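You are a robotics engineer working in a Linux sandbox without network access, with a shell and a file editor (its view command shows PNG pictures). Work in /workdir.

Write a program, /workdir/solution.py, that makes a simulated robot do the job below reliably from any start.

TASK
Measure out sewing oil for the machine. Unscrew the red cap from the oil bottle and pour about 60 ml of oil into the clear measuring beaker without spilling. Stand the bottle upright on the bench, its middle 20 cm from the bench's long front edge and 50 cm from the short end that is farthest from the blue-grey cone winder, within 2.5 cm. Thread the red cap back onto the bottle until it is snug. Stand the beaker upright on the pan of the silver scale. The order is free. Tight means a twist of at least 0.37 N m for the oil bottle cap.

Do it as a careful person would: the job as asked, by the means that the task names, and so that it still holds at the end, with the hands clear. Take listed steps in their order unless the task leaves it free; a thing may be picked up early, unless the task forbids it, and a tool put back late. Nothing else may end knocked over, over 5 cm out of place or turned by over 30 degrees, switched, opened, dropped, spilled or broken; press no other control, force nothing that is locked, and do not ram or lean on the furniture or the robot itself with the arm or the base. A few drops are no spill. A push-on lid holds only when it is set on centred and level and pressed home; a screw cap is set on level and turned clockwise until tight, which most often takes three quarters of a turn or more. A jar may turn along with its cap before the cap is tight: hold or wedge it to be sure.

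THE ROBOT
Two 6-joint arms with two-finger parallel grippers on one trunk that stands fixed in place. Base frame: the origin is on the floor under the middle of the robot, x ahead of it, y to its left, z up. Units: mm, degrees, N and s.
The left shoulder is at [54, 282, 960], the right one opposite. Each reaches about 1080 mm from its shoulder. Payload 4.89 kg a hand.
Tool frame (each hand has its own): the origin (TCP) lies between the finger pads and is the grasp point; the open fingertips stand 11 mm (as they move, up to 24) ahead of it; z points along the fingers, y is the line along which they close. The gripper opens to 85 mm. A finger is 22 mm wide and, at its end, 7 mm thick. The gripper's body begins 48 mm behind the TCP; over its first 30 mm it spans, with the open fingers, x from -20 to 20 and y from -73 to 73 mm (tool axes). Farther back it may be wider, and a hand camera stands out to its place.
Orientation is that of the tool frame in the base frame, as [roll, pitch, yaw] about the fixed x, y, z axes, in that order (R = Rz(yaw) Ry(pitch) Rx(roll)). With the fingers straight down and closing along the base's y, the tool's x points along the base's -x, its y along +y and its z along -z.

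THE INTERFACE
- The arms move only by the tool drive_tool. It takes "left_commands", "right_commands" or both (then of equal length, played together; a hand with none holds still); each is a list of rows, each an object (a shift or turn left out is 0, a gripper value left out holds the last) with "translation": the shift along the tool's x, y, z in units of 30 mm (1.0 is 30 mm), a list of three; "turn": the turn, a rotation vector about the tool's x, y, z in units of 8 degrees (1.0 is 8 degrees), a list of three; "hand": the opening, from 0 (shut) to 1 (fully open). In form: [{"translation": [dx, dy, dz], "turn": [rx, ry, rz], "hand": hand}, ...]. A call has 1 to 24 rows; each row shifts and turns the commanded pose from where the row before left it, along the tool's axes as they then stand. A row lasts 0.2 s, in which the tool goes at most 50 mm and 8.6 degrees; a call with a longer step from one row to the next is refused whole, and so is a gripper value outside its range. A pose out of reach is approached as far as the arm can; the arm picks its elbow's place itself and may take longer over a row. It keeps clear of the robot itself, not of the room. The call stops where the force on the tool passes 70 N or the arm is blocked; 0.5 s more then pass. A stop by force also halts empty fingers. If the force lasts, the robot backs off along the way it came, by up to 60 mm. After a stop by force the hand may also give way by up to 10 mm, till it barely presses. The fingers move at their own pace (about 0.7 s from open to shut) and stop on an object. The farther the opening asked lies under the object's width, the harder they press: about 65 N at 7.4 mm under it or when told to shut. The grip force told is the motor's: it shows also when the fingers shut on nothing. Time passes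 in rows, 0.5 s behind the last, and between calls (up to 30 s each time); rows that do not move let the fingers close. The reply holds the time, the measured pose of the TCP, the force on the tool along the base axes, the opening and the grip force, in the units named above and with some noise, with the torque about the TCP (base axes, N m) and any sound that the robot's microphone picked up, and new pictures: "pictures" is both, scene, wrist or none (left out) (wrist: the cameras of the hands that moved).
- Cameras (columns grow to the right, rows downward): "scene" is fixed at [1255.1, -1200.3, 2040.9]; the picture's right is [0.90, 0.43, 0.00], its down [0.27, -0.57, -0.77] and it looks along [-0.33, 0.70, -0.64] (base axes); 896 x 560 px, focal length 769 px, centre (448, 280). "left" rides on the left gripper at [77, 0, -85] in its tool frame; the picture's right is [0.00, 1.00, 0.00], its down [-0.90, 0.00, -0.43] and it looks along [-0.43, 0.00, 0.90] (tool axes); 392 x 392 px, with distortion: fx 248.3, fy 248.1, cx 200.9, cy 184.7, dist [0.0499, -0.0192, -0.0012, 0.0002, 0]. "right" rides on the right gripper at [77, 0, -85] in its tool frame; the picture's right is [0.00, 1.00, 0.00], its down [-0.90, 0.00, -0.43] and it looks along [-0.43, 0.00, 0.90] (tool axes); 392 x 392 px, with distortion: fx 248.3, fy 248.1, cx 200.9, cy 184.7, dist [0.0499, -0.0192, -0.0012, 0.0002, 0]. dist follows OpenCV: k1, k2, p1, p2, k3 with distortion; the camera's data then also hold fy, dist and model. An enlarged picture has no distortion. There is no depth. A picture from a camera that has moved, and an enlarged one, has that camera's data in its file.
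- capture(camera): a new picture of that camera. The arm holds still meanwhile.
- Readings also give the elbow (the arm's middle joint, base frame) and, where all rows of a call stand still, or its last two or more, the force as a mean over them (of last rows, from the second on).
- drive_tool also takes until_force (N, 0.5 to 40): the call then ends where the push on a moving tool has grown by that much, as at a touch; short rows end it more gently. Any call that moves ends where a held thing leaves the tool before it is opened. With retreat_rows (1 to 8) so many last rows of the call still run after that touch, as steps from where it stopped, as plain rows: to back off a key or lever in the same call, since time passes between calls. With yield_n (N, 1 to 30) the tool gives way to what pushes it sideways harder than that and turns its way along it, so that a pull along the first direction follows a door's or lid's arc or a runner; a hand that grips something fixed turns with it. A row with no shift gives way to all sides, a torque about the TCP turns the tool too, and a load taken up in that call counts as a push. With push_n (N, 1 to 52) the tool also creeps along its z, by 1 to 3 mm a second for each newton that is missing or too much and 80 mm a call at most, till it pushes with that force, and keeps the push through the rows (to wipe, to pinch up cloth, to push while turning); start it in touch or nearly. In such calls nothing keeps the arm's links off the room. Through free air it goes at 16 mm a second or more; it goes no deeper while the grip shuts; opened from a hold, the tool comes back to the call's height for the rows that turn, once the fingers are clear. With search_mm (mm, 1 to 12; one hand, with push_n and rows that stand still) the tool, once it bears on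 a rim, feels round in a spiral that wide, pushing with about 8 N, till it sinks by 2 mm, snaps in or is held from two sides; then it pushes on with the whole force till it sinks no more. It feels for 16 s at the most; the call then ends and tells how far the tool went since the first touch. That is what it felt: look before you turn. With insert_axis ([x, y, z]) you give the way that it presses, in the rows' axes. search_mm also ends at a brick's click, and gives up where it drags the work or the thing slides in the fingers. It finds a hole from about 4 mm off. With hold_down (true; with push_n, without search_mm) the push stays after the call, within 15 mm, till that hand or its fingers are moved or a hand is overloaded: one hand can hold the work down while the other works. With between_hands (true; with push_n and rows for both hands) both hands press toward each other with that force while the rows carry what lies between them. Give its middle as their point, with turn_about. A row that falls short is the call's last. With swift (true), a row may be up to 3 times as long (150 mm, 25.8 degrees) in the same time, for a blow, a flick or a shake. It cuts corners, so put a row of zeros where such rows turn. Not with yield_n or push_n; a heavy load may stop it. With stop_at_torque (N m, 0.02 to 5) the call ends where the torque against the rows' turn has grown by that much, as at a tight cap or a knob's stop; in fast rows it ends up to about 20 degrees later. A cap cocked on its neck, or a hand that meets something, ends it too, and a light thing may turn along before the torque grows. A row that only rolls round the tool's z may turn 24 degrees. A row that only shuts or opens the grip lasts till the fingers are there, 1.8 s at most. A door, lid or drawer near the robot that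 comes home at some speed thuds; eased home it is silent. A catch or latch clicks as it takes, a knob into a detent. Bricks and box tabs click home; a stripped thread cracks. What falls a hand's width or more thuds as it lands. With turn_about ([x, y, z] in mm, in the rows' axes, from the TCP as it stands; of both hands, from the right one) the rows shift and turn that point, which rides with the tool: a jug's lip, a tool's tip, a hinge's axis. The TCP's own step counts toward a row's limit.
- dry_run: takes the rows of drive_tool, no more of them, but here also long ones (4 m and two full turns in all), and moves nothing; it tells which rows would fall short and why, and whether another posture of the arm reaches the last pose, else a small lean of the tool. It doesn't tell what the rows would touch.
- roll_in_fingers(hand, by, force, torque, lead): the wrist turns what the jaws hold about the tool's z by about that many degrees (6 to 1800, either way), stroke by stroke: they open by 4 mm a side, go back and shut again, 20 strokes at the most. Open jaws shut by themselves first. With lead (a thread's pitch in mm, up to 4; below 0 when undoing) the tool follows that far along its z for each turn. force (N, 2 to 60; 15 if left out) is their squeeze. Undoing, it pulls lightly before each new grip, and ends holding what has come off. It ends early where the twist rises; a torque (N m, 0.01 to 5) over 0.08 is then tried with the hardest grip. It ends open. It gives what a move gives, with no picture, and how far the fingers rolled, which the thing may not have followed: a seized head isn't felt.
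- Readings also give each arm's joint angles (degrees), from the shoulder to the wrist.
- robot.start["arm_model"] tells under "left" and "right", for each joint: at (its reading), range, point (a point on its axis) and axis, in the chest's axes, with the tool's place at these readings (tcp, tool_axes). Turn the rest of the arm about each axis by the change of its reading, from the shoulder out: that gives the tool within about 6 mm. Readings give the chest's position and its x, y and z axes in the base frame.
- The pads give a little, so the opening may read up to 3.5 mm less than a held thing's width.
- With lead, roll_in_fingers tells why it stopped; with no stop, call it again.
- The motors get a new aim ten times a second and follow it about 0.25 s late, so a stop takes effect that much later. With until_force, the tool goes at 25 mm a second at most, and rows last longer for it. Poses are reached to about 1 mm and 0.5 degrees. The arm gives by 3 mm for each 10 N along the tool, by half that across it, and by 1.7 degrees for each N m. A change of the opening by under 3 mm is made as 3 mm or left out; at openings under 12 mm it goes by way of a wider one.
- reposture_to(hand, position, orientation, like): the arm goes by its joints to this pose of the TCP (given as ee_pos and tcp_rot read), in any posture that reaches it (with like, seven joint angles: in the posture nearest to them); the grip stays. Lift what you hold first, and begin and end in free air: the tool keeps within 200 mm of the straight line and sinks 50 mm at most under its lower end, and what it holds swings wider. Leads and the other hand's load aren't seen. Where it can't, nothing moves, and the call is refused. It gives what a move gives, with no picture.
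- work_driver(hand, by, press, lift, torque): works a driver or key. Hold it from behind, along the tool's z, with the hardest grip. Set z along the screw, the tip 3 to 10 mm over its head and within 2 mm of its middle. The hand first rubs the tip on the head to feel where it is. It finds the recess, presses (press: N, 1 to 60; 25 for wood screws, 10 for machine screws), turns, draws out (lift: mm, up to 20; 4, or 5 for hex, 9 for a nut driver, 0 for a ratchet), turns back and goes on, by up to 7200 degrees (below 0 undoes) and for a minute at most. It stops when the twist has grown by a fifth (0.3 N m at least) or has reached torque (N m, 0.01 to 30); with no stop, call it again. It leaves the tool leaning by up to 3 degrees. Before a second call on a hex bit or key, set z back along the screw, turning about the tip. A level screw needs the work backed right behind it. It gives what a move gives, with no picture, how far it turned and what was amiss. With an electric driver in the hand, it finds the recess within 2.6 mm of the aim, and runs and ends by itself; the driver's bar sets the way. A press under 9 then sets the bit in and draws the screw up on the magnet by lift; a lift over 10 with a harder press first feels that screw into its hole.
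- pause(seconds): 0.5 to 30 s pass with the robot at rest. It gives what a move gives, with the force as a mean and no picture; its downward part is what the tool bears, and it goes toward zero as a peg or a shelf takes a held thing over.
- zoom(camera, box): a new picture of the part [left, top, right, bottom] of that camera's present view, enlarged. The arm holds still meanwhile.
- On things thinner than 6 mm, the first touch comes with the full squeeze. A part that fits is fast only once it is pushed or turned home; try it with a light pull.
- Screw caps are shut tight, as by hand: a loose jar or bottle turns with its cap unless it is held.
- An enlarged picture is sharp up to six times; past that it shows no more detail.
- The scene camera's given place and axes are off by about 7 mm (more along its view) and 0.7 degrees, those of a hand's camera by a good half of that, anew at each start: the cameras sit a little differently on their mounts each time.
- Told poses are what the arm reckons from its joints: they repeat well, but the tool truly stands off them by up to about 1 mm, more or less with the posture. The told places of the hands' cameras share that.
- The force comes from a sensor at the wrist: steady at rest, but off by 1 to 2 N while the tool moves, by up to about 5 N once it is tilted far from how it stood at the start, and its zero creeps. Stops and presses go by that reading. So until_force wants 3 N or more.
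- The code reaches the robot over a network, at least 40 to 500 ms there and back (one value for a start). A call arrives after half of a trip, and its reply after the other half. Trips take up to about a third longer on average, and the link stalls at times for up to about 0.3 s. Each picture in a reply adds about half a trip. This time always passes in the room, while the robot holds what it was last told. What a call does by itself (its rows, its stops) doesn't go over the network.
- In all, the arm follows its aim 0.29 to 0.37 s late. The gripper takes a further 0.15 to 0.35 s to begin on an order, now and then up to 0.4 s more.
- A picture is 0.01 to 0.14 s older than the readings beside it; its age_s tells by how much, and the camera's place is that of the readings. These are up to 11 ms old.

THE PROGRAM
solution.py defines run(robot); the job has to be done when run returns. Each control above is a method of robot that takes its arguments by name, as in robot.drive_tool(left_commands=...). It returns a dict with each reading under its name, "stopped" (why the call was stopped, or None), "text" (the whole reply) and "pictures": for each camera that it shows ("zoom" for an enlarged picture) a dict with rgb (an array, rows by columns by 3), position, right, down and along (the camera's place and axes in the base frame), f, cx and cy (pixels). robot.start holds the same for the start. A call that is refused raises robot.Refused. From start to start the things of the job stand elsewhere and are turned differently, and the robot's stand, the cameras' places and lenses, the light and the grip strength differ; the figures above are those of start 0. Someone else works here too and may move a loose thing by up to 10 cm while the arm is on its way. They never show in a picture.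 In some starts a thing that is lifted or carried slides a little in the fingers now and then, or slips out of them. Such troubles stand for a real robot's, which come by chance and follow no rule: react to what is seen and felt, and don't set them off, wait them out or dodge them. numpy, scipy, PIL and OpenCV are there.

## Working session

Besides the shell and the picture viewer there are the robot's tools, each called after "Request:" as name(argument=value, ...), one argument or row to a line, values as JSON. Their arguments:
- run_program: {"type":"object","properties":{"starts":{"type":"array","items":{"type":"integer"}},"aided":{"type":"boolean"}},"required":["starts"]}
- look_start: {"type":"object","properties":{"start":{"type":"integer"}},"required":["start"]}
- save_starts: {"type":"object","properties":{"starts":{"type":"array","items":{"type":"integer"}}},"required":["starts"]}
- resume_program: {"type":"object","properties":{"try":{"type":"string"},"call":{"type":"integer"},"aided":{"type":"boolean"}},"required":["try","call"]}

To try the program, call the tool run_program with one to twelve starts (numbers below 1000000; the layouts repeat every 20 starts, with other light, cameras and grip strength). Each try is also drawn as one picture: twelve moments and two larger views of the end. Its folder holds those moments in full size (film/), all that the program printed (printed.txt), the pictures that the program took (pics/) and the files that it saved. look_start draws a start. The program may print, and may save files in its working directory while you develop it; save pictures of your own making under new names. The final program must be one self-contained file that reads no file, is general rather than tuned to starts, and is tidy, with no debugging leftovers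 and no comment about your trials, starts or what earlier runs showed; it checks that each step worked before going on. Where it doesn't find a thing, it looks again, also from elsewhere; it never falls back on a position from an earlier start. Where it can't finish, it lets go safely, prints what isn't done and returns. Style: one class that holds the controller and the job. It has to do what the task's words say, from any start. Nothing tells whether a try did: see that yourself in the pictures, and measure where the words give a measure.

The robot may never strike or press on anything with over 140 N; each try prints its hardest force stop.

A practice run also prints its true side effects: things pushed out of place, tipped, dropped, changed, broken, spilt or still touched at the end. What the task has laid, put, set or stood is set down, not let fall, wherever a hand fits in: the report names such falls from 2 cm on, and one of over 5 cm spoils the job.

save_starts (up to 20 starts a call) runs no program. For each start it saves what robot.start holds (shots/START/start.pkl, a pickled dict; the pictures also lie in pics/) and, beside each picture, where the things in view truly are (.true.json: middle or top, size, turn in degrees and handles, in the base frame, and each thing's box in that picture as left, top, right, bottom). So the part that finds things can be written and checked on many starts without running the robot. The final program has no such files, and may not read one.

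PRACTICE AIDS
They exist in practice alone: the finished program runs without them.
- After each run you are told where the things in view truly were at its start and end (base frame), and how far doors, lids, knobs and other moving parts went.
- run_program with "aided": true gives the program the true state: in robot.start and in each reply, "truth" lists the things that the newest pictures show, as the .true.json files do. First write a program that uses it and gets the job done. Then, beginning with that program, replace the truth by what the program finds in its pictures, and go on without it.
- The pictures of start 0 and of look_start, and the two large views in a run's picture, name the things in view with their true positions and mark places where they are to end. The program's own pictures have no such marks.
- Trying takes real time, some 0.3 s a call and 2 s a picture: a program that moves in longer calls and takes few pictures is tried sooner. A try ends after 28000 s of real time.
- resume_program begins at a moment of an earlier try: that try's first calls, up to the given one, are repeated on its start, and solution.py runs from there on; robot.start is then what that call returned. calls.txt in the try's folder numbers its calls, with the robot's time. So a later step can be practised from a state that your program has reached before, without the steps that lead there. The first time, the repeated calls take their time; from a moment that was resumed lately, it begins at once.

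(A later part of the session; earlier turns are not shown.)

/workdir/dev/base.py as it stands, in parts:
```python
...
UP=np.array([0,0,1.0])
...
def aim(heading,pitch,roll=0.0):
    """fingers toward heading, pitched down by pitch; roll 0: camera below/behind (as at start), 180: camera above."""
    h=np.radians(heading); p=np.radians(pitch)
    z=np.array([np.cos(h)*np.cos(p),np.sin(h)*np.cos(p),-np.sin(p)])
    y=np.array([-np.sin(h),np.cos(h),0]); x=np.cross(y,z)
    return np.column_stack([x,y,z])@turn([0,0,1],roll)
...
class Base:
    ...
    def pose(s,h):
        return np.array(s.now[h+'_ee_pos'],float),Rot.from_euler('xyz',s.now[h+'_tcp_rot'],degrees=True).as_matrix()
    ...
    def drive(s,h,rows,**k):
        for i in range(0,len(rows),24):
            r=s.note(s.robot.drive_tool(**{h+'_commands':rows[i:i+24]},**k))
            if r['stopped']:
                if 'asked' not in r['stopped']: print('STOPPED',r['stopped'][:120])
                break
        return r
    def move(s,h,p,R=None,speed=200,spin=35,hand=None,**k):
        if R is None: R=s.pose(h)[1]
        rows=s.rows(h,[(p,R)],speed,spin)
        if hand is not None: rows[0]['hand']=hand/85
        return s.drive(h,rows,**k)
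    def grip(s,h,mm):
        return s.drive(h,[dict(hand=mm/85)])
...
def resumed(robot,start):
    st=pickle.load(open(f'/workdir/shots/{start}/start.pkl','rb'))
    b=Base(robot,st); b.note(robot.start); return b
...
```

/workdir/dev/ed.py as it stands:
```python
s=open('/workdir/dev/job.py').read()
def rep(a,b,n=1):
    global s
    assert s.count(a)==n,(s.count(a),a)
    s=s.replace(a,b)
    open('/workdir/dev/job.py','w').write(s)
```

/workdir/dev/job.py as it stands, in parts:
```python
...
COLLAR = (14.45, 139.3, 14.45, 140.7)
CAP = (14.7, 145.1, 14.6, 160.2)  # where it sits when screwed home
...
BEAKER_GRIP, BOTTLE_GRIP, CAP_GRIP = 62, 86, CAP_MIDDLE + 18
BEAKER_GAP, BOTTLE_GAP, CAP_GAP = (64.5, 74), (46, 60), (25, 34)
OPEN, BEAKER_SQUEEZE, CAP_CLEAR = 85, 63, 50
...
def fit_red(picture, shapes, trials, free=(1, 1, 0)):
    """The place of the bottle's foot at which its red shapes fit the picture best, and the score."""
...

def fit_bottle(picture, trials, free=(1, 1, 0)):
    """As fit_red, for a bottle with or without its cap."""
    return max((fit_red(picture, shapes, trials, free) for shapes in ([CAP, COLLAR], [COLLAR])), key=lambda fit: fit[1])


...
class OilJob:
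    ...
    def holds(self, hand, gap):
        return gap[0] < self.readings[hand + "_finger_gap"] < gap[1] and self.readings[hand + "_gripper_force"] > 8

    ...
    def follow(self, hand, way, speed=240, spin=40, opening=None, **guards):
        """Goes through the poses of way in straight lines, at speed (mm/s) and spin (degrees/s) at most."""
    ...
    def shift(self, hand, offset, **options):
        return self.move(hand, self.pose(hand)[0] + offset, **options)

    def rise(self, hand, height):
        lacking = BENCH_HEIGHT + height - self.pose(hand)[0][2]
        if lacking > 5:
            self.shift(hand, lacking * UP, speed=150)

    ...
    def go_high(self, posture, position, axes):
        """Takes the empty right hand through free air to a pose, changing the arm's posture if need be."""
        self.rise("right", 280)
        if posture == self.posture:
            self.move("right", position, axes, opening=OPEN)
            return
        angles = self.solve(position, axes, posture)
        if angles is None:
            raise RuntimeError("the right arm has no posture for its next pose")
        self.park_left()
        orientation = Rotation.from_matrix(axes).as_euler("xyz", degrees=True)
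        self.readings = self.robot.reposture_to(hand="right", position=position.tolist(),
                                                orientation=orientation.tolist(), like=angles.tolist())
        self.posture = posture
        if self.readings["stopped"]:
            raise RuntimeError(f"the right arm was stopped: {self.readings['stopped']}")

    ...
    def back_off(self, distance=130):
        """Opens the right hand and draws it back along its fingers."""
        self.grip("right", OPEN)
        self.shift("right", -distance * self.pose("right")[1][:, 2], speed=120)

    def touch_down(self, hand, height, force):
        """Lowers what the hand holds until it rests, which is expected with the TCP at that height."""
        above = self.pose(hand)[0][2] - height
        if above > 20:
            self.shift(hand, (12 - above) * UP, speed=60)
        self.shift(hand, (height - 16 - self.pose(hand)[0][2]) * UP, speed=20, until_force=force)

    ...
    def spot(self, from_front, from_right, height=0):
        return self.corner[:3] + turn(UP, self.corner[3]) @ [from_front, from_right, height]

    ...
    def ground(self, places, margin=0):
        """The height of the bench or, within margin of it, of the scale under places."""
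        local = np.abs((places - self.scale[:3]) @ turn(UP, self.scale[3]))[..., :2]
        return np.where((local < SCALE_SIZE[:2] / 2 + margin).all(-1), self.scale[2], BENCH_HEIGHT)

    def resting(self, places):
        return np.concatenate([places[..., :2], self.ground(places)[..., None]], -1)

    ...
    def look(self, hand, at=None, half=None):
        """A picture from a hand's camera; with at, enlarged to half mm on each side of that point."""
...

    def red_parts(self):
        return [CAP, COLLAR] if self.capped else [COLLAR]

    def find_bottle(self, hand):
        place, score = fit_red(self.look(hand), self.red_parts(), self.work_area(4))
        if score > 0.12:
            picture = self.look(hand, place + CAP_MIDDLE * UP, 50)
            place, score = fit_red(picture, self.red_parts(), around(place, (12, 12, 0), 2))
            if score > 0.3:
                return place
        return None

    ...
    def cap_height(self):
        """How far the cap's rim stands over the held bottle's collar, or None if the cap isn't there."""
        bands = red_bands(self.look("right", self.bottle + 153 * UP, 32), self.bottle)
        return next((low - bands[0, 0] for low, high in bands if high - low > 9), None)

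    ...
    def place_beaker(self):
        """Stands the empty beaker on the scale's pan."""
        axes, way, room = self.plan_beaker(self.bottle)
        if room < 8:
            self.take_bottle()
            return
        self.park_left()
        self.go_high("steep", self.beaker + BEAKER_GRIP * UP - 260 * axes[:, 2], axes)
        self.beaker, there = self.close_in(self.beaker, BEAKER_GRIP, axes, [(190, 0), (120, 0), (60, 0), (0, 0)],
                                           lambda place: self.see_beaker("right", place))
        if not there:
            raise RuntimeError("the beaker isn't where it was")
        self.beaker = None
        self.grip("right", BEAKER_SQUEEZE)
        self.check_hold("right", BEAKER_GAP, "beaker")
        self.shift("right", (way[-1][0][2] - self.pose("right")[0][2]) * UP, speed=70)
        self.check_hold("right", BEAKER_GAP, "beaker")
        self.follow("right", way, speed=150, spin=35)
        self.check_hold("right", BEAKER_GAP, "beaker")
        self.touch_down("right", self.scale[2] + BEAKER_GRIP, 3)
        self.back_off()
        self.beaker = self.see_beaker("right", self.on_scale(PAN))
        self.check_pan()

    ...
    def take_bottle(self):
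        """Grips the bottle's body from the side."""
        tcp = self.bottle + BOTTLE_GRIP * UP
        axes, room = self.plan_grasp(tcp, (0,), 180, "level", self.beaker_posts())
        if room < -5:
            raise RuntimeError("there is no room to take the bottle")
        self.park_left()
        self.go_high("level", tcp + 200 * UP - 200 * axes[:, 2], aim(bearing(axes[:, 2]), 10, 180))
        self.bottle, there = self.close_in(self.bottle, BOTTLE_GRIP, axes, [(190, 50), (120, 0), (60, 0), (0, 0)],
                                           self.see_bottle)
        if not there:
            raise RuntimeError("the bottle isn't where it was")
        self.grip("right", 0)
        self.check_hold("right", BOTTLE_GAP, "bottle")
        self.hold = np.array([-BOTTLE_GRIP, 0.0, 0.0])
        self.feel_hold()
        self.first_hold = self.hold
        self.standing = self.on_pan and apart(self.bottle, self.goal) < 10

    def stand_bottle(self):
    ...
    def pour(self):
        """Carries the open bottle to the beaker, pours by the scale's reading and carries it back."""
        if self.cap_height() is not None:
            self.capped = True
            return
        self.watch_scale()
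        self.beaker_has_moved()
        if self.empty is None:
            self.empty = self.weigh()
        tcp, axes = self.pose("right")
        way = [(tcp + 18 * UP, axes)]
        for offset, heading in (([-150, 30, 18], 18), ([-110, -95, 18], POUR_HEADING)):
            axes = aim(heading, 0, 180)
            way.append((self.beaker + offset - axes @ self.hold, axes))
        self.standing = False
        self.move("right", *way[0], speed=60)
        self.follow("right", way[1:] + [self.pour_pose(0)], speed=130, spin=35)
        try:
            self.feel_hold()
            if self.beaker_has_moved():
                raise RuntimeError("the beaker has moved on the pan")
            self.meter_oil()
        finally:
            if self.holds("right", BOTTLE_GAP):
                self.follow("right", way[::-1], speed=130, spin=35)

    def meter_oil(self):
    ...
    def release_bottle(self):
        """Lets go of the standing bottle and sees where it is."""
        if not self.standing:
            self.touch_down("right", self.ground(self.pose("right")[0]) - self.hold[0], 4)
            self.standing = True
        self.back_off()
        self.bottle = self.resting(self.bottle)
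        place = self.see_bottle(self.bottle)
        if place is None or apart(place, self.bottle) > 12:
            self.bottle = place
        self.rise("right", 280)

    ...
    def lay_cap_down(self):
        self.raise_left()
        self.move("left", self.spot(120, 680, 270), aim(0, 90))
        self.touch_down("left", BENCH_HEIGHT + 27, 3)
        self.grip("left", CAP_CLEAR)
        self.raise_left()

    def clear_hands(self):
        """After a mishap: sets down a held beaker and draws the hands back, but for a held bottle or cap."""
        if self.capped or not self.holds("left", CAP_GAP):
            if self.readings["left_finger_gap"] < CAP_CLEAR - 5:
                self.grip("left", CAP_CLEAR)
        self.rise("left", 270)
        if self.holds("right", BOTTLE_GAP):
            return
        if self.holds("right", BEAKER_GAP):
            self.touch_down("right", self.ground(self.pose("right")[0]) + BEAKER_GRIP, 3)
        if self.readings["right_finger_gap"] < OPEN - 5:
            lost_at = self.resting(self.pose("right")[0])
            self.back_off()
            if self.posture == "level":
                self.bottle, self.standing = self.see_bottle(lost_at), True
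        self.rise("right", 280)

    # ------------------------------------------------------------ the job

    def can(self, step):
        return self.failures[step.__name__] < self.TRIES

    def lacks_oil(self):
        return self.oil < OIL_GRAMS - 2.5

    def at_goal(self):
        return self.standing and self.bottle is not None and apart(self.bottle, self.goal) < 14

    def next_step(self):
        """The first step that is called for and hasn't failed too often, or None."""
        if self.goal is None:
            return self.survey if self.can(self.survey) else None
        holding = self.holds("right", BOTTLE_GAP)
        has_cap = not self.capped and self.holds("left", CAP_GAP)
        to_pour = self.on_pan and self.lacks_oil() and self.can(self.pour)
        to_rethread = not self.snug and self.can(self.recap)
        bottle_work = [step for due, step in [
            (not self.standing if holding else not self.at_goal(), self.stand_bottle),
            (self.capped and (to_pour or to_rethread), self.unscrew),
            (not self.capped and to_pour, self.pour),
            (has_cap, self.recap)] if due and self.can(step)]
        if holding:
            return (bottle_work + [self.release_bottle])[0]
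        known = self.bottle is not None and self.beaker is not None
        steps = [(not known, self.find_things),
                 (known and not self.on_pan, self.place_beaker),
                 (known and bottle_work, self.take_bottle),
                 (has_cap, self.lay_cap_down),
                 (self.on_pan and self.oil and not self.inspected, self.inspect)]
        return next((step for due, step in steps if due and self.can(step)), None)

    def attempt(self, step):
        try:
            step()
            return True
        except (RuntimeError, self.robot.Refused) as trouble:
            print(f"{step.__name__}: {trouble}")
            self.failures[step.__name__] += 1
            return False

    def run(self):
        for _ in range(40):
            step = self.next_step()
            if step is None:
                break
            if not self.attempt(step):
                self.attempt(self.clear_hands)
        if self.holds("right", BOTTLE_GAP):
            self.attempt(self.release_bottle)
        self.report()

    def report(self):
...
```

```bash
cd /workdir/dev; python - <<'E'
from ed import rep
rep('''    return max((fit_red(picture, shapes, trials, free) for shapes in ([CAP, COLLAR], [COLLAR])), key=lambda fit: fit[1])
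''','''    capped, uncapped = (fit_red(picture, shapes, trials, free) for shapes in ([CAP, COLLAR], [COLLAR]))
    return uncapped if uncapped[1] > 1.4 * capped[1] else capped
''')
rep('''    def red_parts(self):
        return [CAP, COLLAR] if self.capped else [COLLAR]

''','')
rep('fit_red(self.look(hand), self.red_parts(), ','fit_bottle(self.look(hand), ')
rep('fit_red(picture, self.red_parts(), ','fit_bottle(picture, ',3)
rep('''        above = self.pose(hand)[0][2] - height
        if above > 20:
            self.shift(hand, (12 - above) * UP, speed=60)
''','')
rep('''        self.move("left", self.spot(120, 680, 270), aim(0, 90))
''','''        self.follow("left", [(self.spot(120, 680, height), aim(0, 90)) for height in (270, 50)])
''')
rep('''        self.first_hold = self.hold
''','''        self.first_hold = self.hold
        self.capped = self.cap_height() is not None
''')
rep('''        if not self.standing:
            self.touch_down("right", self.ground(self.pose("right")[0]) - self.hold[0], 4)
            self.standing = True
        self.back_off()
        self.bottle = self.resting(self.bottle)
''','''        self.back_off()
        self.bottle, self.standing = self.resting(self.bottle), True
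''')
import ed
a=ed.s.index('    def clear_hands(self):'); b=ed.s.index('    # ------------------------------------------------------------ the job')
rep(ed.s[a:b],'''    def clear_hands(self):
        """After a mishap: sets down what the right hand grips, and draws both hands back. A cap is kept."""
        if self.readings["left_finger_gap"] < CAP_CLEAR - 5 and not self.has_cap():
            self.grip("left", CAP_CLEAR)
        self.rise("left", 270)
        if self.readings["right_finger_gap"] < OPEN - 5:
            place, at_bottle = self.resting(self.pose("right")[0]), self.posture == "level"
            if self.holds("right", (10, OPEN)):
                self.touch_down("right", place[2] + (BOTTLE_GRIP if at_bottle else BEAKER_GRIP), 3)
            if at_bottle:
                self.bottle = place
                self.release_bottle()
            else:
                self.back_off()
        self.rise("right", 280)

''')
a=ed.s.index('    def next_step(self):'); b=ed.s.index('    def attempt(self, step):')
rep(ed.s[a:b],'''    def has_cap(self):
        return not self.capped and self.holds("left", CAP_GAP)

    def first(self, *steps):
        """Of pairs (due, step), the first step that is due and hasn't failed too often, or None."""
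        return next((step for due, step in steps if due and self.can(step)), None)

    def next_step(self):
        if self.goal is None:
            return self.first((True, self.survey))
        to_pour = self.on_pan and self.lacks_oil() and self.can(self.pour)
        to_rethread = not self.snug and self.can(self.recap)
        work = self.first((self.capped and (to_pour or to_rethread), self.unscrew),
                          (not self.capped and to_pour, self.pour),
                          (self.has_cap(), self.recap))
        if self.holds("right", BOTTLE_GAP):
            return (work or self.release_bottle) if self.standing else self.stand_bottle
        known = self.bottle is not None and self.beaker is not None
        return self.first((not known, self.find_things),
                          (known and not self.on_pan, self.place_beaker),
                          (known and (work or not self.at_goal()) and self.can(self.stand_bottle), self.take_bottle),
                          (self.has_cap(), self.lay_cap_down),
                          (self.on_pan and self.oil and not self.inspected, self.inspect))

''')
rep('''        if self.holds("right", BOTTLE_GAP):
            self.attempt(self.release_bottle)
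        self.report()''','''        self.attempt(self.clear_hands)
        self.report()''')
rep('''        self.readings = self.robot.reposture_to(hand="right", position=position.tolist(),
                                                orientation=orientation.tolist(), like=angles.tolist())
''','''        for lift in (0, 50, 100):
            try:
                self.readings = self.robot.reposture_to(hand="right", position=(position + lift * UP).tolist(),
                                                        orientation=orientation.tolist(), like=angles.tolist())
                break
            except self.robot.Refused:
                continue
        else:
            raise RuntimeError("the right arm has no way into its next posture")
''')
E
sed -n '76,84p' ../runs/017_start17/calls.txt
cat > ../solution.py <<'E'
import sys; sys.path.insert(0,'/workdir/dev')
from base import *
def run(robot):
    b=resumed(robot,17)
    def sh(t): print(t,b.now['left_ee_pos'],b.now['left_force'],b.now['left_torque'],b.now['left_finger_gap'],b.now['left_joint angles'][6],b.now['stopped'])
    def roll(d,**k): return b.drive('left',[dict(turn=[0,0,np.sign(d)*5/8])]*int(abs(d)/5),**k)
    sh('start'); b.grip('left',50); b.move('left',[690.5,201,974],speed=60); b.grip('left',0); sh('grip')
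    r=b.move('left',[690.5,201,994],speed=20,until_force=6); sh('lift')
    if not r['stopped']: return
    r=b.move('left',[690.5,201,994],speed=20,until_force=6); sh('lift')
    if not r['stopped']: return
    b.move('left',[690.5,201,974],speed=20)
    for d in(40,-40,-20,-20):
        roll(d,stop_at_torque=0.3); sh(f'roll {d}')
    r=b.move('left',[690.5,201,994],speed=20,until_force=6); sh('lift')
E
```

```text
76 104.5 s drive_tool
77 106.2 s drive_tool
78 108.1 s drive_tool
79 109.4 s drive_tool
80 109.6 s zoom
81 110.7 s drive_tool
82 113.4 s drive_tool
83 114.7 s drive_tool
84 116.2 s drive_tool
```

Request:
resume_program(
  try="017_start17",
  call=82,
  aided=true,
)

```text
start 17: the program ran to its end; ended at 135 s after 11 calls; force stops 0; side effects: oil bottle is still touched; oil bottle/cap is still touched; picture: runs/018_start17/film.png
truly, at the start (base frame, mm): sewing oil bottle middle [705.0, 102.0, 879.0], turned 74.0 degrees; measuring beaker middle [564.0, -199.0, 843.0], turned 171.0 degrees; work bench top top [720.0, 450.0, 800.0], turned -90.0 degrees; bench scale pan top [928.0, -190.0, 818.0], turned -90.0 degrees; oil bottle cap middle [705.0, 102.0, 953.0], turned 74.0 degrees
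truly, at the end (base frame, mm): sewing oil bottle middle [690.0, 201.0, 882.0], turned 79.0 degrees; measuring beaker middle [925.0, -187.0, 861.0], turned 163.0 degrees; work bench top top [720.0, 450.0, 800.0], turned -90.0 degrees; bench scale pan top [928.0, -190.0, 818.0], turned -90.0 degrees; oil bottle cap middle [690.0, 200.0, 960.0], turned 94.0 degrees; sponge middle [1010.0, 140.0, 816.0]; gauge plunger middle [910.0, 500.0, 983.0], slid to 49.8 (shut 0.0, open 50.0); print button middle [1073.0, 248.0, 897.0], slid to -0.0 (shut 0.0, open 5.0); thread cone middle [1050.0, 30.0, 884.0], turned 30.0 degrees
truly, parts that move: bench scale tare button slides from 0 (shut) to 2 (open) mm: -0 at the start, -0 to -0 on the way, -0 at the end; gauge plunger slides from 0 (shut) to 50 (open) mm: 49.8 at the start, 49.8 to 49.8 on the way, 49.8 at the end; print button slides from 0 (shut) to 5 (open) mm: -0 at the start, -0 to -0 on the way, -0 at the end
start [690.5, 201.6, 1070.8] [-0.1, -0.6, -0.6] [0.09, -0.01, -0.01] 50.8 -0.2 None
grip [690.5, 201.0, 974.1] [0.5, 1.9, 0.8] [0.15, 0.02, 0.02] 29.5 0.1 None
lift [690.4, 201.2, 975.2] [-0.3, 0.0, 1.1] [0.18, 0.06, -0.01] 29.5 0.1 stopped in row 3 (left hand): the force on the tool changed by as much as was asked; the commanded pose now lies on the row's line, as far along as the tool got
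lift [690.5, 200.8, 987.9] [0.1, -0.5, 1.0] [0.12, 0.02, 0.0] 29.3 0.0 stopped in row 5 (left hand): the force on the tool changed by as much as was asked; the commanded pose now lies on the row's line, as far along as the tool got
roll 40 [690.4, 200.5, 983.5] [-2.1, 0.6, 22.2] [0.08, 0.29, 0.05] 29.3 -39.8 None
roll -40 [691.0, 200.5, 984.0] [-3.1, 0.8, 22.3] [0.06, 0.08, -0.04] 29.3 -0.1 None
roll -20 [690.9, 200.5, 984.0] [-1.2, 0.2, 20.9] [0.13, 0.04, -0.04] 29.3 20.0 None
roll -20 [691.6, 200.6, 984.0] [-2.1, 0.0, 21.6] [0.16, -0.07, -0.05] 29.3 39.9 None
lift [690.4, 200.4, 987.3] [0.7, -0.5, 7.5] [0.06, 0.03, -0.02] 29.3 40.0 None
```

```bash
cd /workdir; cat dev/job.py | sed -n 1,420p
```

```text
"""Measure out 60 ml of sewing oil.

The right hand stands the beaker on the scale, then holds the bottle and pours.
The left hand works the cap and watches the scale's display during the pour.
Things are found by fitting their outlines to the hand cameras' pictures.
Units: mm, degrees, N, N m, g and s. The place of a bottle or beaker is the middle of its foot.
"""
import itertools
from collections import Counter

import cv2
import numpy as np
from scipy.optimize import minimize
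from scipy.spatial.transform import Rotation

HANDS = ("right", "left")
UP = np.array([0.0, 0.0, 1.0])

# The job.
OIL_GRAMS = 60 * 0.89
FROM_FRONT, FROM_END = 200, 500
SNUG_TORQUE = 0.55

# The things. A shape is an upright frustum: radius and height at its foot, then at its top.
BENCH_HEIGHT = 800
SCALE_SIZE = np.array([218.0, 168.0, 18.0])
PAN, DISPLAY, BUTTON = (18, 0, 0), (-85, 0, 0), (-85, -55, 0)  # from the middle of the scale's top
BEAKER = (29, 0, 34, 85)
COLLAR = (14.45, 139.3, 14.45, 140.7)
CAP = (14.7, 145.1, 14.6, 160.2)  # where it sits when screwed home
CAP_MIDDLE, NECK_TOP, NECK_RADIUS, BOTTLE_RADIUS = 153, 158, 12, 28
THREAD_PITCH = 3
SNUG_HEIGHT = 6.5  # a cap that is screwed home has its rim no higher than this over the collar

# The grips: the TCP's height over the thing's foot, and the openings at which it is held.
BEAKER_GRIP, BOTTLE_GRIP, CAP_GRIP = 62, 86, CAP_MIDDLE + 18
BEAKER_GAP, BOTTLE_GAP, CAP_GAP = (64.5, 74), (46, 60), (25, 34)
OPEN, BEAKER_SQUEEZE, CAP_CLEAR = 85, 63, 50

# The hand as balls (x, y, z, radius) in the tool frame: fingers, knuckles, body, camera.
HAND_BALLS = np.array(
    [(0, side * 47, z, 13) for side in (-1, 1) for z in (3, -17)]
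    + [(0, side * 55, z, 21) for side in (-1, 1) for z in (-42, -70)]
    + [(0, 0, z, 43) for z in (-95, -130, -165, -200, -240)]
    + [(75, 0, -98, 23), (50, 0, -115, 12), (-47, 0, -98, 30)], float)
CAMERA_MOUNT = np.array([77.0, 0.0, -85.0])
# Edges of an open finger's pad that its own camera sees against the background.
PAD_EDGES = [[(10.7, 49.5, 1), (10.7, 49.5, 7)], [(9.7, 48.5, 9.64), (9.7, 43.5, 9.64)],
             [(6.7, 42.5, 11), (-6.7, 42.5, 11)], [(-10.7, 42.5, 7), (-10.7, 42.5, -15)]]
# Joint angles from which the right arm's two postures are solved.
POSTURES = {"steep": [20, 40, 0, 80, 150, 90, 0], "level": [20, 50, 0, 70, 30, -85, 0]}
# Where the right hand hovers for a search: from the front edge, from the right end, height.
STATIONS = [(170, 200, 390), (60, 260, 400), (200, 120, 330), (110, 300, 330), (0, 140, 380)]

# The pour: tilt, the lip's distance from the beaker's axis and its height over the rim.
POUR_PATH = np.array([(0, 75, 92), (15, 60, 80), (30, 42, 60), (45, 25, 42),
                      (55, 12, 32), (70, 10, 24), (90, 10, 19), (102, 10, 19)], float)
POUR_HEADING, DRY_TILT = 25, 70

# The display's characters as 9 rows of 6 ink levels.
GLYPHS = {
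    "0": "069960 494494 770077 960068 960069 860068 780087 495594 059850",
    "1": "049800 788800 407800 007800 007800 007800 007800 338933 999998",
    "2": "169961 594496 440087 000296 002881 039710 297100 794343 999999",
    "3": "169961 694496 330087 002494 008961 001287 540069 794497 169972",
    "4": "001880 005980 018580 065480 281480 740491 999999 222592 000480",
    "5": "499994 592221 680000 697971 685596 000079 330079 794596 169960",
    "6": "048971 395495 680010 864650 996696 870079 780069 495496 058961",
    "7": "999999 344488 000293 000860 004920 008700 039400 059200 069100",
    "8": "169971 693396 780087 394493 178871 780087 960069 782387 179971",
    "9": "169950 694594 970087 970079 695599 168578 110087 694593 179940",
    "g": "179657 692299 960069 960069 880079 497789 034268 472286 179971",
}


# ---------------------------------------------------------------- geometry

def turn(axis, angle):
    return Rotation.from_rotvec(np.radians(angle) * np.asarray(axis, float)).as_matrix()


def aim(heading, pitch, roll=0):
    """Tool axes with the fingers toward heading and pitched down; roll 180 puts the camera on top."""
    return turn(UP, heading) @ turn([0, 1, 0], pitch + 90) @ turn(UP, roll)


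def bearing(vector):
    return np.degrees(np.arctan2(vector[1], vector[0]))


def apart(a, b):
    """Horizontal distance."""
    return np.linalg.norm((np.asarray(a) - b)[..., :2], axis=-1)


def grid(*axes):
    return np.array(list(itertools.product(*axes)), float)


def around(place, span, step):
    return place + grid(*[np.arange(-(half // step), half // step + 1) * step for half in span])


def placed(points, poses):
    """Copies of points (..., 3), one for each pose (x, y, z, yaw)."""
    axes = Rotation.from_rotvec(np.radians(poses[:, 3:]) * UP).as_matrix()
    return np.einsum("nij,lkj->nlki", axes, points) + poses[:, None, None, :3]


def outline(eye, places, shape, count=16):
    """Lines of a shape at each place, as seen from eye: its silhouette (four lines, anticlockwise),
    then the two arcs that lie inside the silhouette."""
    r0, z0, r1, z1 = shape
    to_eye = eye - places
    facing, height = np.arctan2(to_eye[:, 1:2], to_eye[:, :1]), to_eye[:, 2:]
    radius = r0 + (r1 - r0) * (height - z0) / (z1 - z0)
    half = np.arccos(np.clip(radius / (np.hypot(to_eye[:, :1], to_eye[:, 1:2]) + 1e-6), -1, 1))
    t = np.linspace(0, 1, count + 1)

    def arc(r, z, start, sweep):
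        angle = facing + start + t * sweep
        return places[:, None] + np.stack([r * np.cos(angle), r * np.sin(angle), z + 0 * angle], -1)

    def side(a, b):
        return a[:, -1:] + (b[:, :1] - a[:, -1:]) * t[:, None]

    foot = arc(r0, z0, -half, 2 * half - 2 * np.pi * (height < z0))
    top = arc(r1, z1, half, 2 * np.pi * (height > z1) - 2 * half)
    return np.stack([foot, side(foot, top), top, side(top, foot),
                     arc(r0, z0, half, 2 * np.pi - 2 * half), arc(r1, z1, -half, 2 * half)], 1)


def clearance(balls, posts):
    """Least gap between balls (x, y, z, radius) and upright posts (x, y, radius, top)."""
    posts = np.array(posts, float)
    beside = np.maximum(apart(balls[:, None], posts) - posts[:, 2], 0)
    above = np.maximum(balls[:, None, 2] - posts[:, 3], 0)
    return (np.hypot(beside, above) - balls[:, None, 3]).min()


def hand_balls(position, axes):
    return np.c_[HAND_BALLS[:, :3] @ axes.T + position, HAND_BALLS[:, 3]]


# ---------------------------------------------------------------- pictures

def project(picture, points):
    offset = np.asarray(points, float) - picture["position"]
    depth = np.maximum(offset @ picture["along"], 1)
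    u, v = offset @ picture["right"] / depth, offset @ picture["down"] / depth
    if "dist" in picture:
        k1, k2, p1, p2, k3 = picture["dist"]
        r2 = np.minimum(u * u + v * v, 2)
        gain = 1 + r2 * (k1 + r2 * (k2 + r2 * k3)) + 2 * (p1 * v + p2 * u)
        u, v = u * gain + p2 * r2, v * gain + p1 * r2
    return np.stack([picture["cx"] + picture["f"] * u, picture["cy"] + picture.get("fy", picture["f"]) * v], -1)


def pixels_per_mm(picture, point):
    return picture["f"] / max((point - picture["position"]) @ picture["along"], 60)


def blur(image, sigma):
    return cv2.GaussianBlur(image.astype(np.float32), (0, 0), sigma)


def sample(image, pixels):
    """The image at pixels (rows, columns, 2); NaN outside it."""
    pixels = np.clip(pixels - 0.5, -9, 9999).astype(np.float32)
    return cv2.remap(image, pixels, None, cv2.INTER_LINEAR, borderValue=(np.nan,) * 3)


def top_view(picture, middle, yaw, size, mm):
    """The level patch round middle as seen from above by one who faces yaw."""
    columns, rows = ((np.arange(n) - (n - 1) / 2) * mm for n in size)
    ahead, left, _ = turn(UP, yaw).T
    points = middle - columns[None, :, None] * left - rows[:, None, None] * ahead
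    return np.nan_to_num(sample(picture["rgb"].astype(np.float32), project(picture, points)))


def segments(picture, lines):
    """Middles and directions, in pixels, of the pieces of lines (trials, lines, points, 3)."""
    pixels = project(picture, lines)
    middles, directions = (pixels[:, :, 1:] + pixels[:, :, :-1]) / 2, np.diff(pixels, axis=2)
    return middles.reshape(len(lines), -1, 2), directions.reshape(len(lines), -1, 2)


def steps_across(picture, image, width):
    """A function of anticlockwise lines: by how much image is higher inside than outside."""
    image = blur(image, width / 2)

    def steps(lines):
        middles, directions = segments(picture, lines)
        inward = width * directions[..., ::-1] * [1, -1] / (np.linalg.norm(directions, axis=-1)[..., None] + 1e-9)
        return np.nan_to_num(sample(image, middles + inward) - sample(image, middles - inward))
    return steps


def edges_along(picture, sigma):
    """A function of lines: how well (-1 to 1) edges of any sign and strength run along them."""
    gy, gx = np.gradient(blur(np.log(picture["rgb"].mean(2) + 20), sigma))
    energy = blur(gx * gx + gy * gy, sigma)
    energy += 2 * np.percentile(energy, 30) + 1e-7
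    field = blur(np.dstack([gx * gx - gy * gy, 2 * gx * gy]), sigma) / energy[..., None]

    def match(lines):
        middles, directions = segments(picture, lines)
        du, dv = np.moveaxis(directions, -1, 0)
        length = np.hypot(du, dv) + 1e-9
        cos2, sin2 = np.moveaxis(np.nan_to_num(sample(field, middles)), -1, 0)
        return ((cos2 * (dv * dv - du * du) - 2 * sin2 * du * dv) / length).sum(1) / length.sum(1)
    return match


def rate_all(score, trials):
    return np.concatenate([score(part) for part in np.array_split(trials, len(trials) // 3000 + 1)])


def best_fit(score, trials, step):
    """The best of the trials, refined along the axes that have a step, and its score."""
    start = trials[rate_all(score, trials).argmax()]
    basis = np.diag(step)[np.asarray(step) > 0]
    simplex = np.vstack([np.zeros(len(basis)), np.eye(len(basis))])
    result = minimize(lambda x: -score((start + x @ basis)[None])[0], simplex[0], method="Nelder-Mead",
                      bounds=[(-4, 4)] * len(basis), options={"initial_simplex": simplex, "xatol": 0.02, "fatol": 1e-3})
    return start + result.x @ basis, -result.fun


def redness(picture):
    r, g, b = np.moveaxis(picture["rgb"].astype(np.float32), -1, 0)
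    full = np.clip(0.55 * np.percentile(g, 85), 60, 120)
    return np.clip((r - g - np.maximum(g - b, 0)) / full, 0, 1)


def red_bands(picture, foot):
    """The heights (from, to) at which the near side of a bottle's neck is red, the lowest first."""
    heights = np.arange(130, 180, 0.1)
    sides = [turn(UP, bearing(picture["position"] - foot) + angle)[:, 0] for angle in range(-20, 21, 5)]
    points = foot + CAP[0] * np.array(sides) + heights[:, None, None] * UP
    profile = np.nan_to_num(sample(redness(picture), project(picture, points))).mean(1)
    red = profile > max(0.35 * profile.max(), 0.1)
    return heights[0] + 0.1 * np.flatnonzero(np.diff(np.r_[0, red, 0])).reshape(-1, 2)


def fit_red(picture, shapes, trials, free=(1, 1, 0)):
    """The place of the bottle's foot at which its red shapes fit the picture best, and the score."""
    red = redness(picture)
    weights = np.repeat([0.35, 0.15, 0.35, 0.15], 16) / 16 / len(shapes)

    def scorer(mm, near):
        steps = steps_across(picture, red, max(1.2, mm * pixels_per_mm(picture, near + CAP_MIDDLE * UP)))
        return lambda places: sum(steps(outline(picture["position"], places, shape)[:, :4]) @ weights
                                  for shape in shapes)

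    place, _ = best_fit(scorer(2, trials.mean(0)), trials, 2.0 * np.array(free))
    place, score = best_fit(scorer(1, place), place[None], 1.0 * np.array(free))
    return best_fit(scorer(0.35, place), place[None], 0.4 * np.array(free))[0], score


def fit_bottle(picture, trials, free=(1, 1, 0)):
    """As fit_red, for a bottle with or without its cap."""
    capped, uncapped = (fit_red(picture, shapes, trials, free) for shapes in ([CAP, COLLAR], [COLLAR]))
    return uncapped if uncapped[1] > 1.4 * capped[1] else capped


def beaker_scorer(picture, near):
    match = edges_along(picture, max(0.8, pixels_per_mm(picture, near)))
    return lambda places: match(outline(picture["position"], places, BEAKER, 12))


def fit_beaker(picture, trials):
    return best_fit(beaker_scorer(picture, trials.mean(0)), trials, [1.5, 1.5, 0])


def fit_scale(picture, trials):
    """The scale's top (x, y, z, yaw) from its sides, its display and its button, and the score."""
    def box(middle, half, corner):
        ends = np.array([[(sign * half[0], corner - half[1], 0), (sign * half[0], half[1] - corner, 0)]
                         for sign in (-1, 1)]
                        + [[(corner - half[0], sign * half[1], 0), (half[0] - corner, sign * half[1], 0)]
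                           for sign in (-1, 1)])
        return np.linspace(ends[:, 0], ends[:, 1], 9, axis=1) + middle

    angle = np.linspace(0, 2 * np.pi, 9)
    button = BUTTON + 9.3 * np.stack([np.cos(angle), np.sin(angle), 0 * angle], -1)
    sides, marks = box(0, SCALE_SIZE / 2, 20), np.vstack([box(DISPLAY, (12, 30), 1), [button]])
    match = edges_along(picture, max(0.9, 1.2 * pixels_per_mm(picture, trials.mean(0)[:3])))
    return best_fit(lambda poses: (match(placed(sides, poses)) + match(placed(marks, poses))) / 2,
                    trials, [2, 2, 0, 1])


def fit_corner(picture, trials, side):
    """The bench's right (side 1) or left (side -1) front corner (x, y, z, yaw), and the score."""
    edges = np.array([np.linspace((0, side * 300, 0), (0, 0, 0), 13), np.linspace((0, 0, 0), (260, 0, 0), 13)])
    brightness = np.log(picture["rgb"].mean(2) + 20)

    def scorer(width):
        steps = steps_across(picture, brightness, width)
        return lambda poses: np.tanh(side * steps(placed(edges, poses)) / 0.25).mean(1)

    pose, score = best_fit(scorer(5), trials, [5, 5, 0, 2])
    return best_fit(scorer(1.5), pose[None], [2, 2, 0, 0.5])[0], score


def fit_mount(pictures):
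    """How far a hand's camera sits off its nominal place, from the open fingers in its pictures."""
    edges = np.array([np.linspace(*ends, 9) for ends in PAD_EDGES])
    edges = np.concatenate([edges, (edges * [1, -1, 1])[:, ::-1]])

    def scorer(width):
        views = [(steps_across(picture, np.sqrt(picture["rgb"].mean(2)), width), *picture["tool"])
                 for picture in pictures]
        return lambda shifts: np.mean([np.tanh(-steps((edges - shifts[:, None, None]) @ axes.T + tcp) / 5).mean(1)
                                       for steps, tcp, axes in views], 0)

    shift, _ = best_fit(scorer(2.5), around(np.zeros(3), (15, 15, 15), 1.5), [1, 1, 1])
    return best_fit(scorer(1), shift[None], [0.5, 0.5, 0.5])


def largest_blue_grey(picture, white):
    """The middle, at a winder's height, of the largest blue-grey patch, or None."""
    r, g, b = np.moveaxis(blur(picture["rgb"], 1) / white, -1, 0)
    mask = (b > 1.12 * r) & (b < 1.7 * r) & (g > 0.88 * b) & (g > 1.08 * r) & (b > 0.35)
    mask = cv2.morphologyEx(mask.astype(np.uint8), cv2.MORPH_OPEN, np.ones((3, 3)))
    count, _, stats, middles = cv2.connectedComponentsWithStats(mask)
    if count < 2 or stats[1:, cv2.CC_STAT_AREA].max() < 400:
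        return None
    u, v = (middles[1 + stats[1:, cv2.CC_STAT_AREA].argmax()] - (picture["cx"], picture["cy"])) / picture["f"]
    ray = picture["along"] + u * picture["right"] + v * picture["down"]
    if ray[2] > -0.15:
        return None
    return picture["position"] + ray * (BENCH_HEIGHT + 80 - picture["position"][2]) / ray[2]


def read_display(picture, middle, yaw):
    """The grams that the display shows, or None."""
    grey = top_view(picture, middle, yaw, (230, 110), 0.35).mean(2)
    ink, paper = np.percentile(grey[30:80, 55:175], [5, 80])
    _, labels, stats, _ = cv2.connectedComponentsWithStats((grey < (ink + paper) / 2).astype(np.uint8), connectivity=4)
    shapes = np.array([[int(level) / 9 for level in rows.replace(" ", "")] for rows in GLYPHS.values()])
    text = ""
    for label in np.argsort(stats[:, 0]):
        x, y, width, height, _ = stats[label]
        if label and 36 < height < 54 and 15 < width < 75 and 0 < x < grey.shape[1] - width:
            glyph = (labels[y:y + height, x:x + width] == label).astype(np.float32)
            misfit = np.abs(shapes - cv2.resize(glyph, (6, 9), interpolation=cv2.INTER_AREA).ravel()).mean(1)
            text += list(GLYPHS)[misfit.argmin()] if misfit.min() < 0.13 else "?"
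    return int(text[:-1]) if text[:-1].isdigit() and text[-1] == "g" else None


class OilJob:
    """Controls both arms and does the job. A step that goes wrong raises RuntimeError."""

    TRIES = 4

    def __init__(self, robot):
        self.robot = robot
        self.readings = start = robot.start
        self.arms = start["arm_model"]
        self.chest = np.array(start["chest position"]), np.array(start["chest axes"]).T
        self.lenses = {hand: start["pictures"][hand] for hand in HANDS}
        self.start_axes = {hand: self.pose(hand)[1] for hand in HANDS}
        self.mounts = {hand: CAMERA_MOUNT for hand in HANDS}
        self.posture = "steep"
        self.failures = Counter()

        self.corner = self.scale = self.goal = None
        self.bottle = self.beaker = None  # where they were last seen; None if they have to be searched for
        self.hold = self.first_hold = None  # the held bottle's foot in the right tool frame: now, and when gripped
        self.standing = True  # the bottle rests on the bench and needn't be carried on
        self.on_pan = self.inspected = False
        self.capped = self.snug = True
        self.empty = None  # the reading with the empty beaker
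        self.oil = 0

    # ------------------------------------------------------------ the arms

    def pose(self, hand):
        axes = Rotation.from_euler("xyz", self.readings[hand + "_tcp_rot"], degrees=True).as_matrix()
        return np.array(self.readings[hand + "_ee_pos"], float), axes

    def holds(self, hand, gap):
        return gap[0] < self.readings[hand + "_finger_gap"] < gap[1] and self.readings[hand + "_gripper_force"] > 8

    def right_arm(self, angles):
        """The right tool's position and axes, and the joints' points and axes, at these angles."""
        arm = self.arms["right"]
        shift, rotation = self.chest
        points, axes = [], []
        for axis, point, zero, angle in zip(np.array(arm["axis"]), np.array(arm["point"]), arm["at"], angles):
            points.append(rotation @ point + shift)
            axes.append(rotation @ axis)
            rotation = rotation @ turn(axis, angle - zero)
            shift = points[-1] - rotation @ point
        return rotation @ arm["tcp"] + shift, rotation @ np.array(arm["tool_axes"]).T, np.array(points), np.array(axes)

    def solve(self, position, axes, posture):
        """The right arm's angles for a pose, or None if it lies too near a limit or a singularity."""
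        angles = np.array(POSTURES[posture], float)
        for _ in range(60):
            tcp, tool, points, joints = self.right_arm(angles)
            error = np.r_[position - tcp, 200 * Rotation.from_matrix(axes @ tool.T).as_rotvec()]
            if np.linalg.norm(error) < 0.5:
                low, high = np.array(self.arms["right"]["range"]).T
                free = ((angles > low + 5) & (angles < high - 5) | (low == high)).all()
                return angles if free and angles[3] > 15 and abs(np.sin(np.radians(angles[5]))) > 0.3 else None
            jacobian = np.vstack([np.cross(joints, tcp - points).T, 200 * joints.T])
            change = jacobian.T @ np.linalg.solve(jacobian @ jacobian.T + 25 * np.eye(6), error)
            angles += np.degrees(change * min(1, 0.4 / np.abs(change).max()))
        return None

    def heading_to(self, place):
        """The direction in which the right arm reaches for a place."""
        return bearing(place - self.chest[0] - self.chest[1] @ self.arms["right"]["point"][0])

    def drive(self, hand, rows, **guards):
        """Plays rows. Tells whether a guard ended them; any other stop is an error."""
        for first in range(0, len(rows), 24):
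            self.readings = self.robot.drive_tool(**{hand + "_commands": rows[first:first + 24]}, **guards)
            if self.readings["stopped"]:
```

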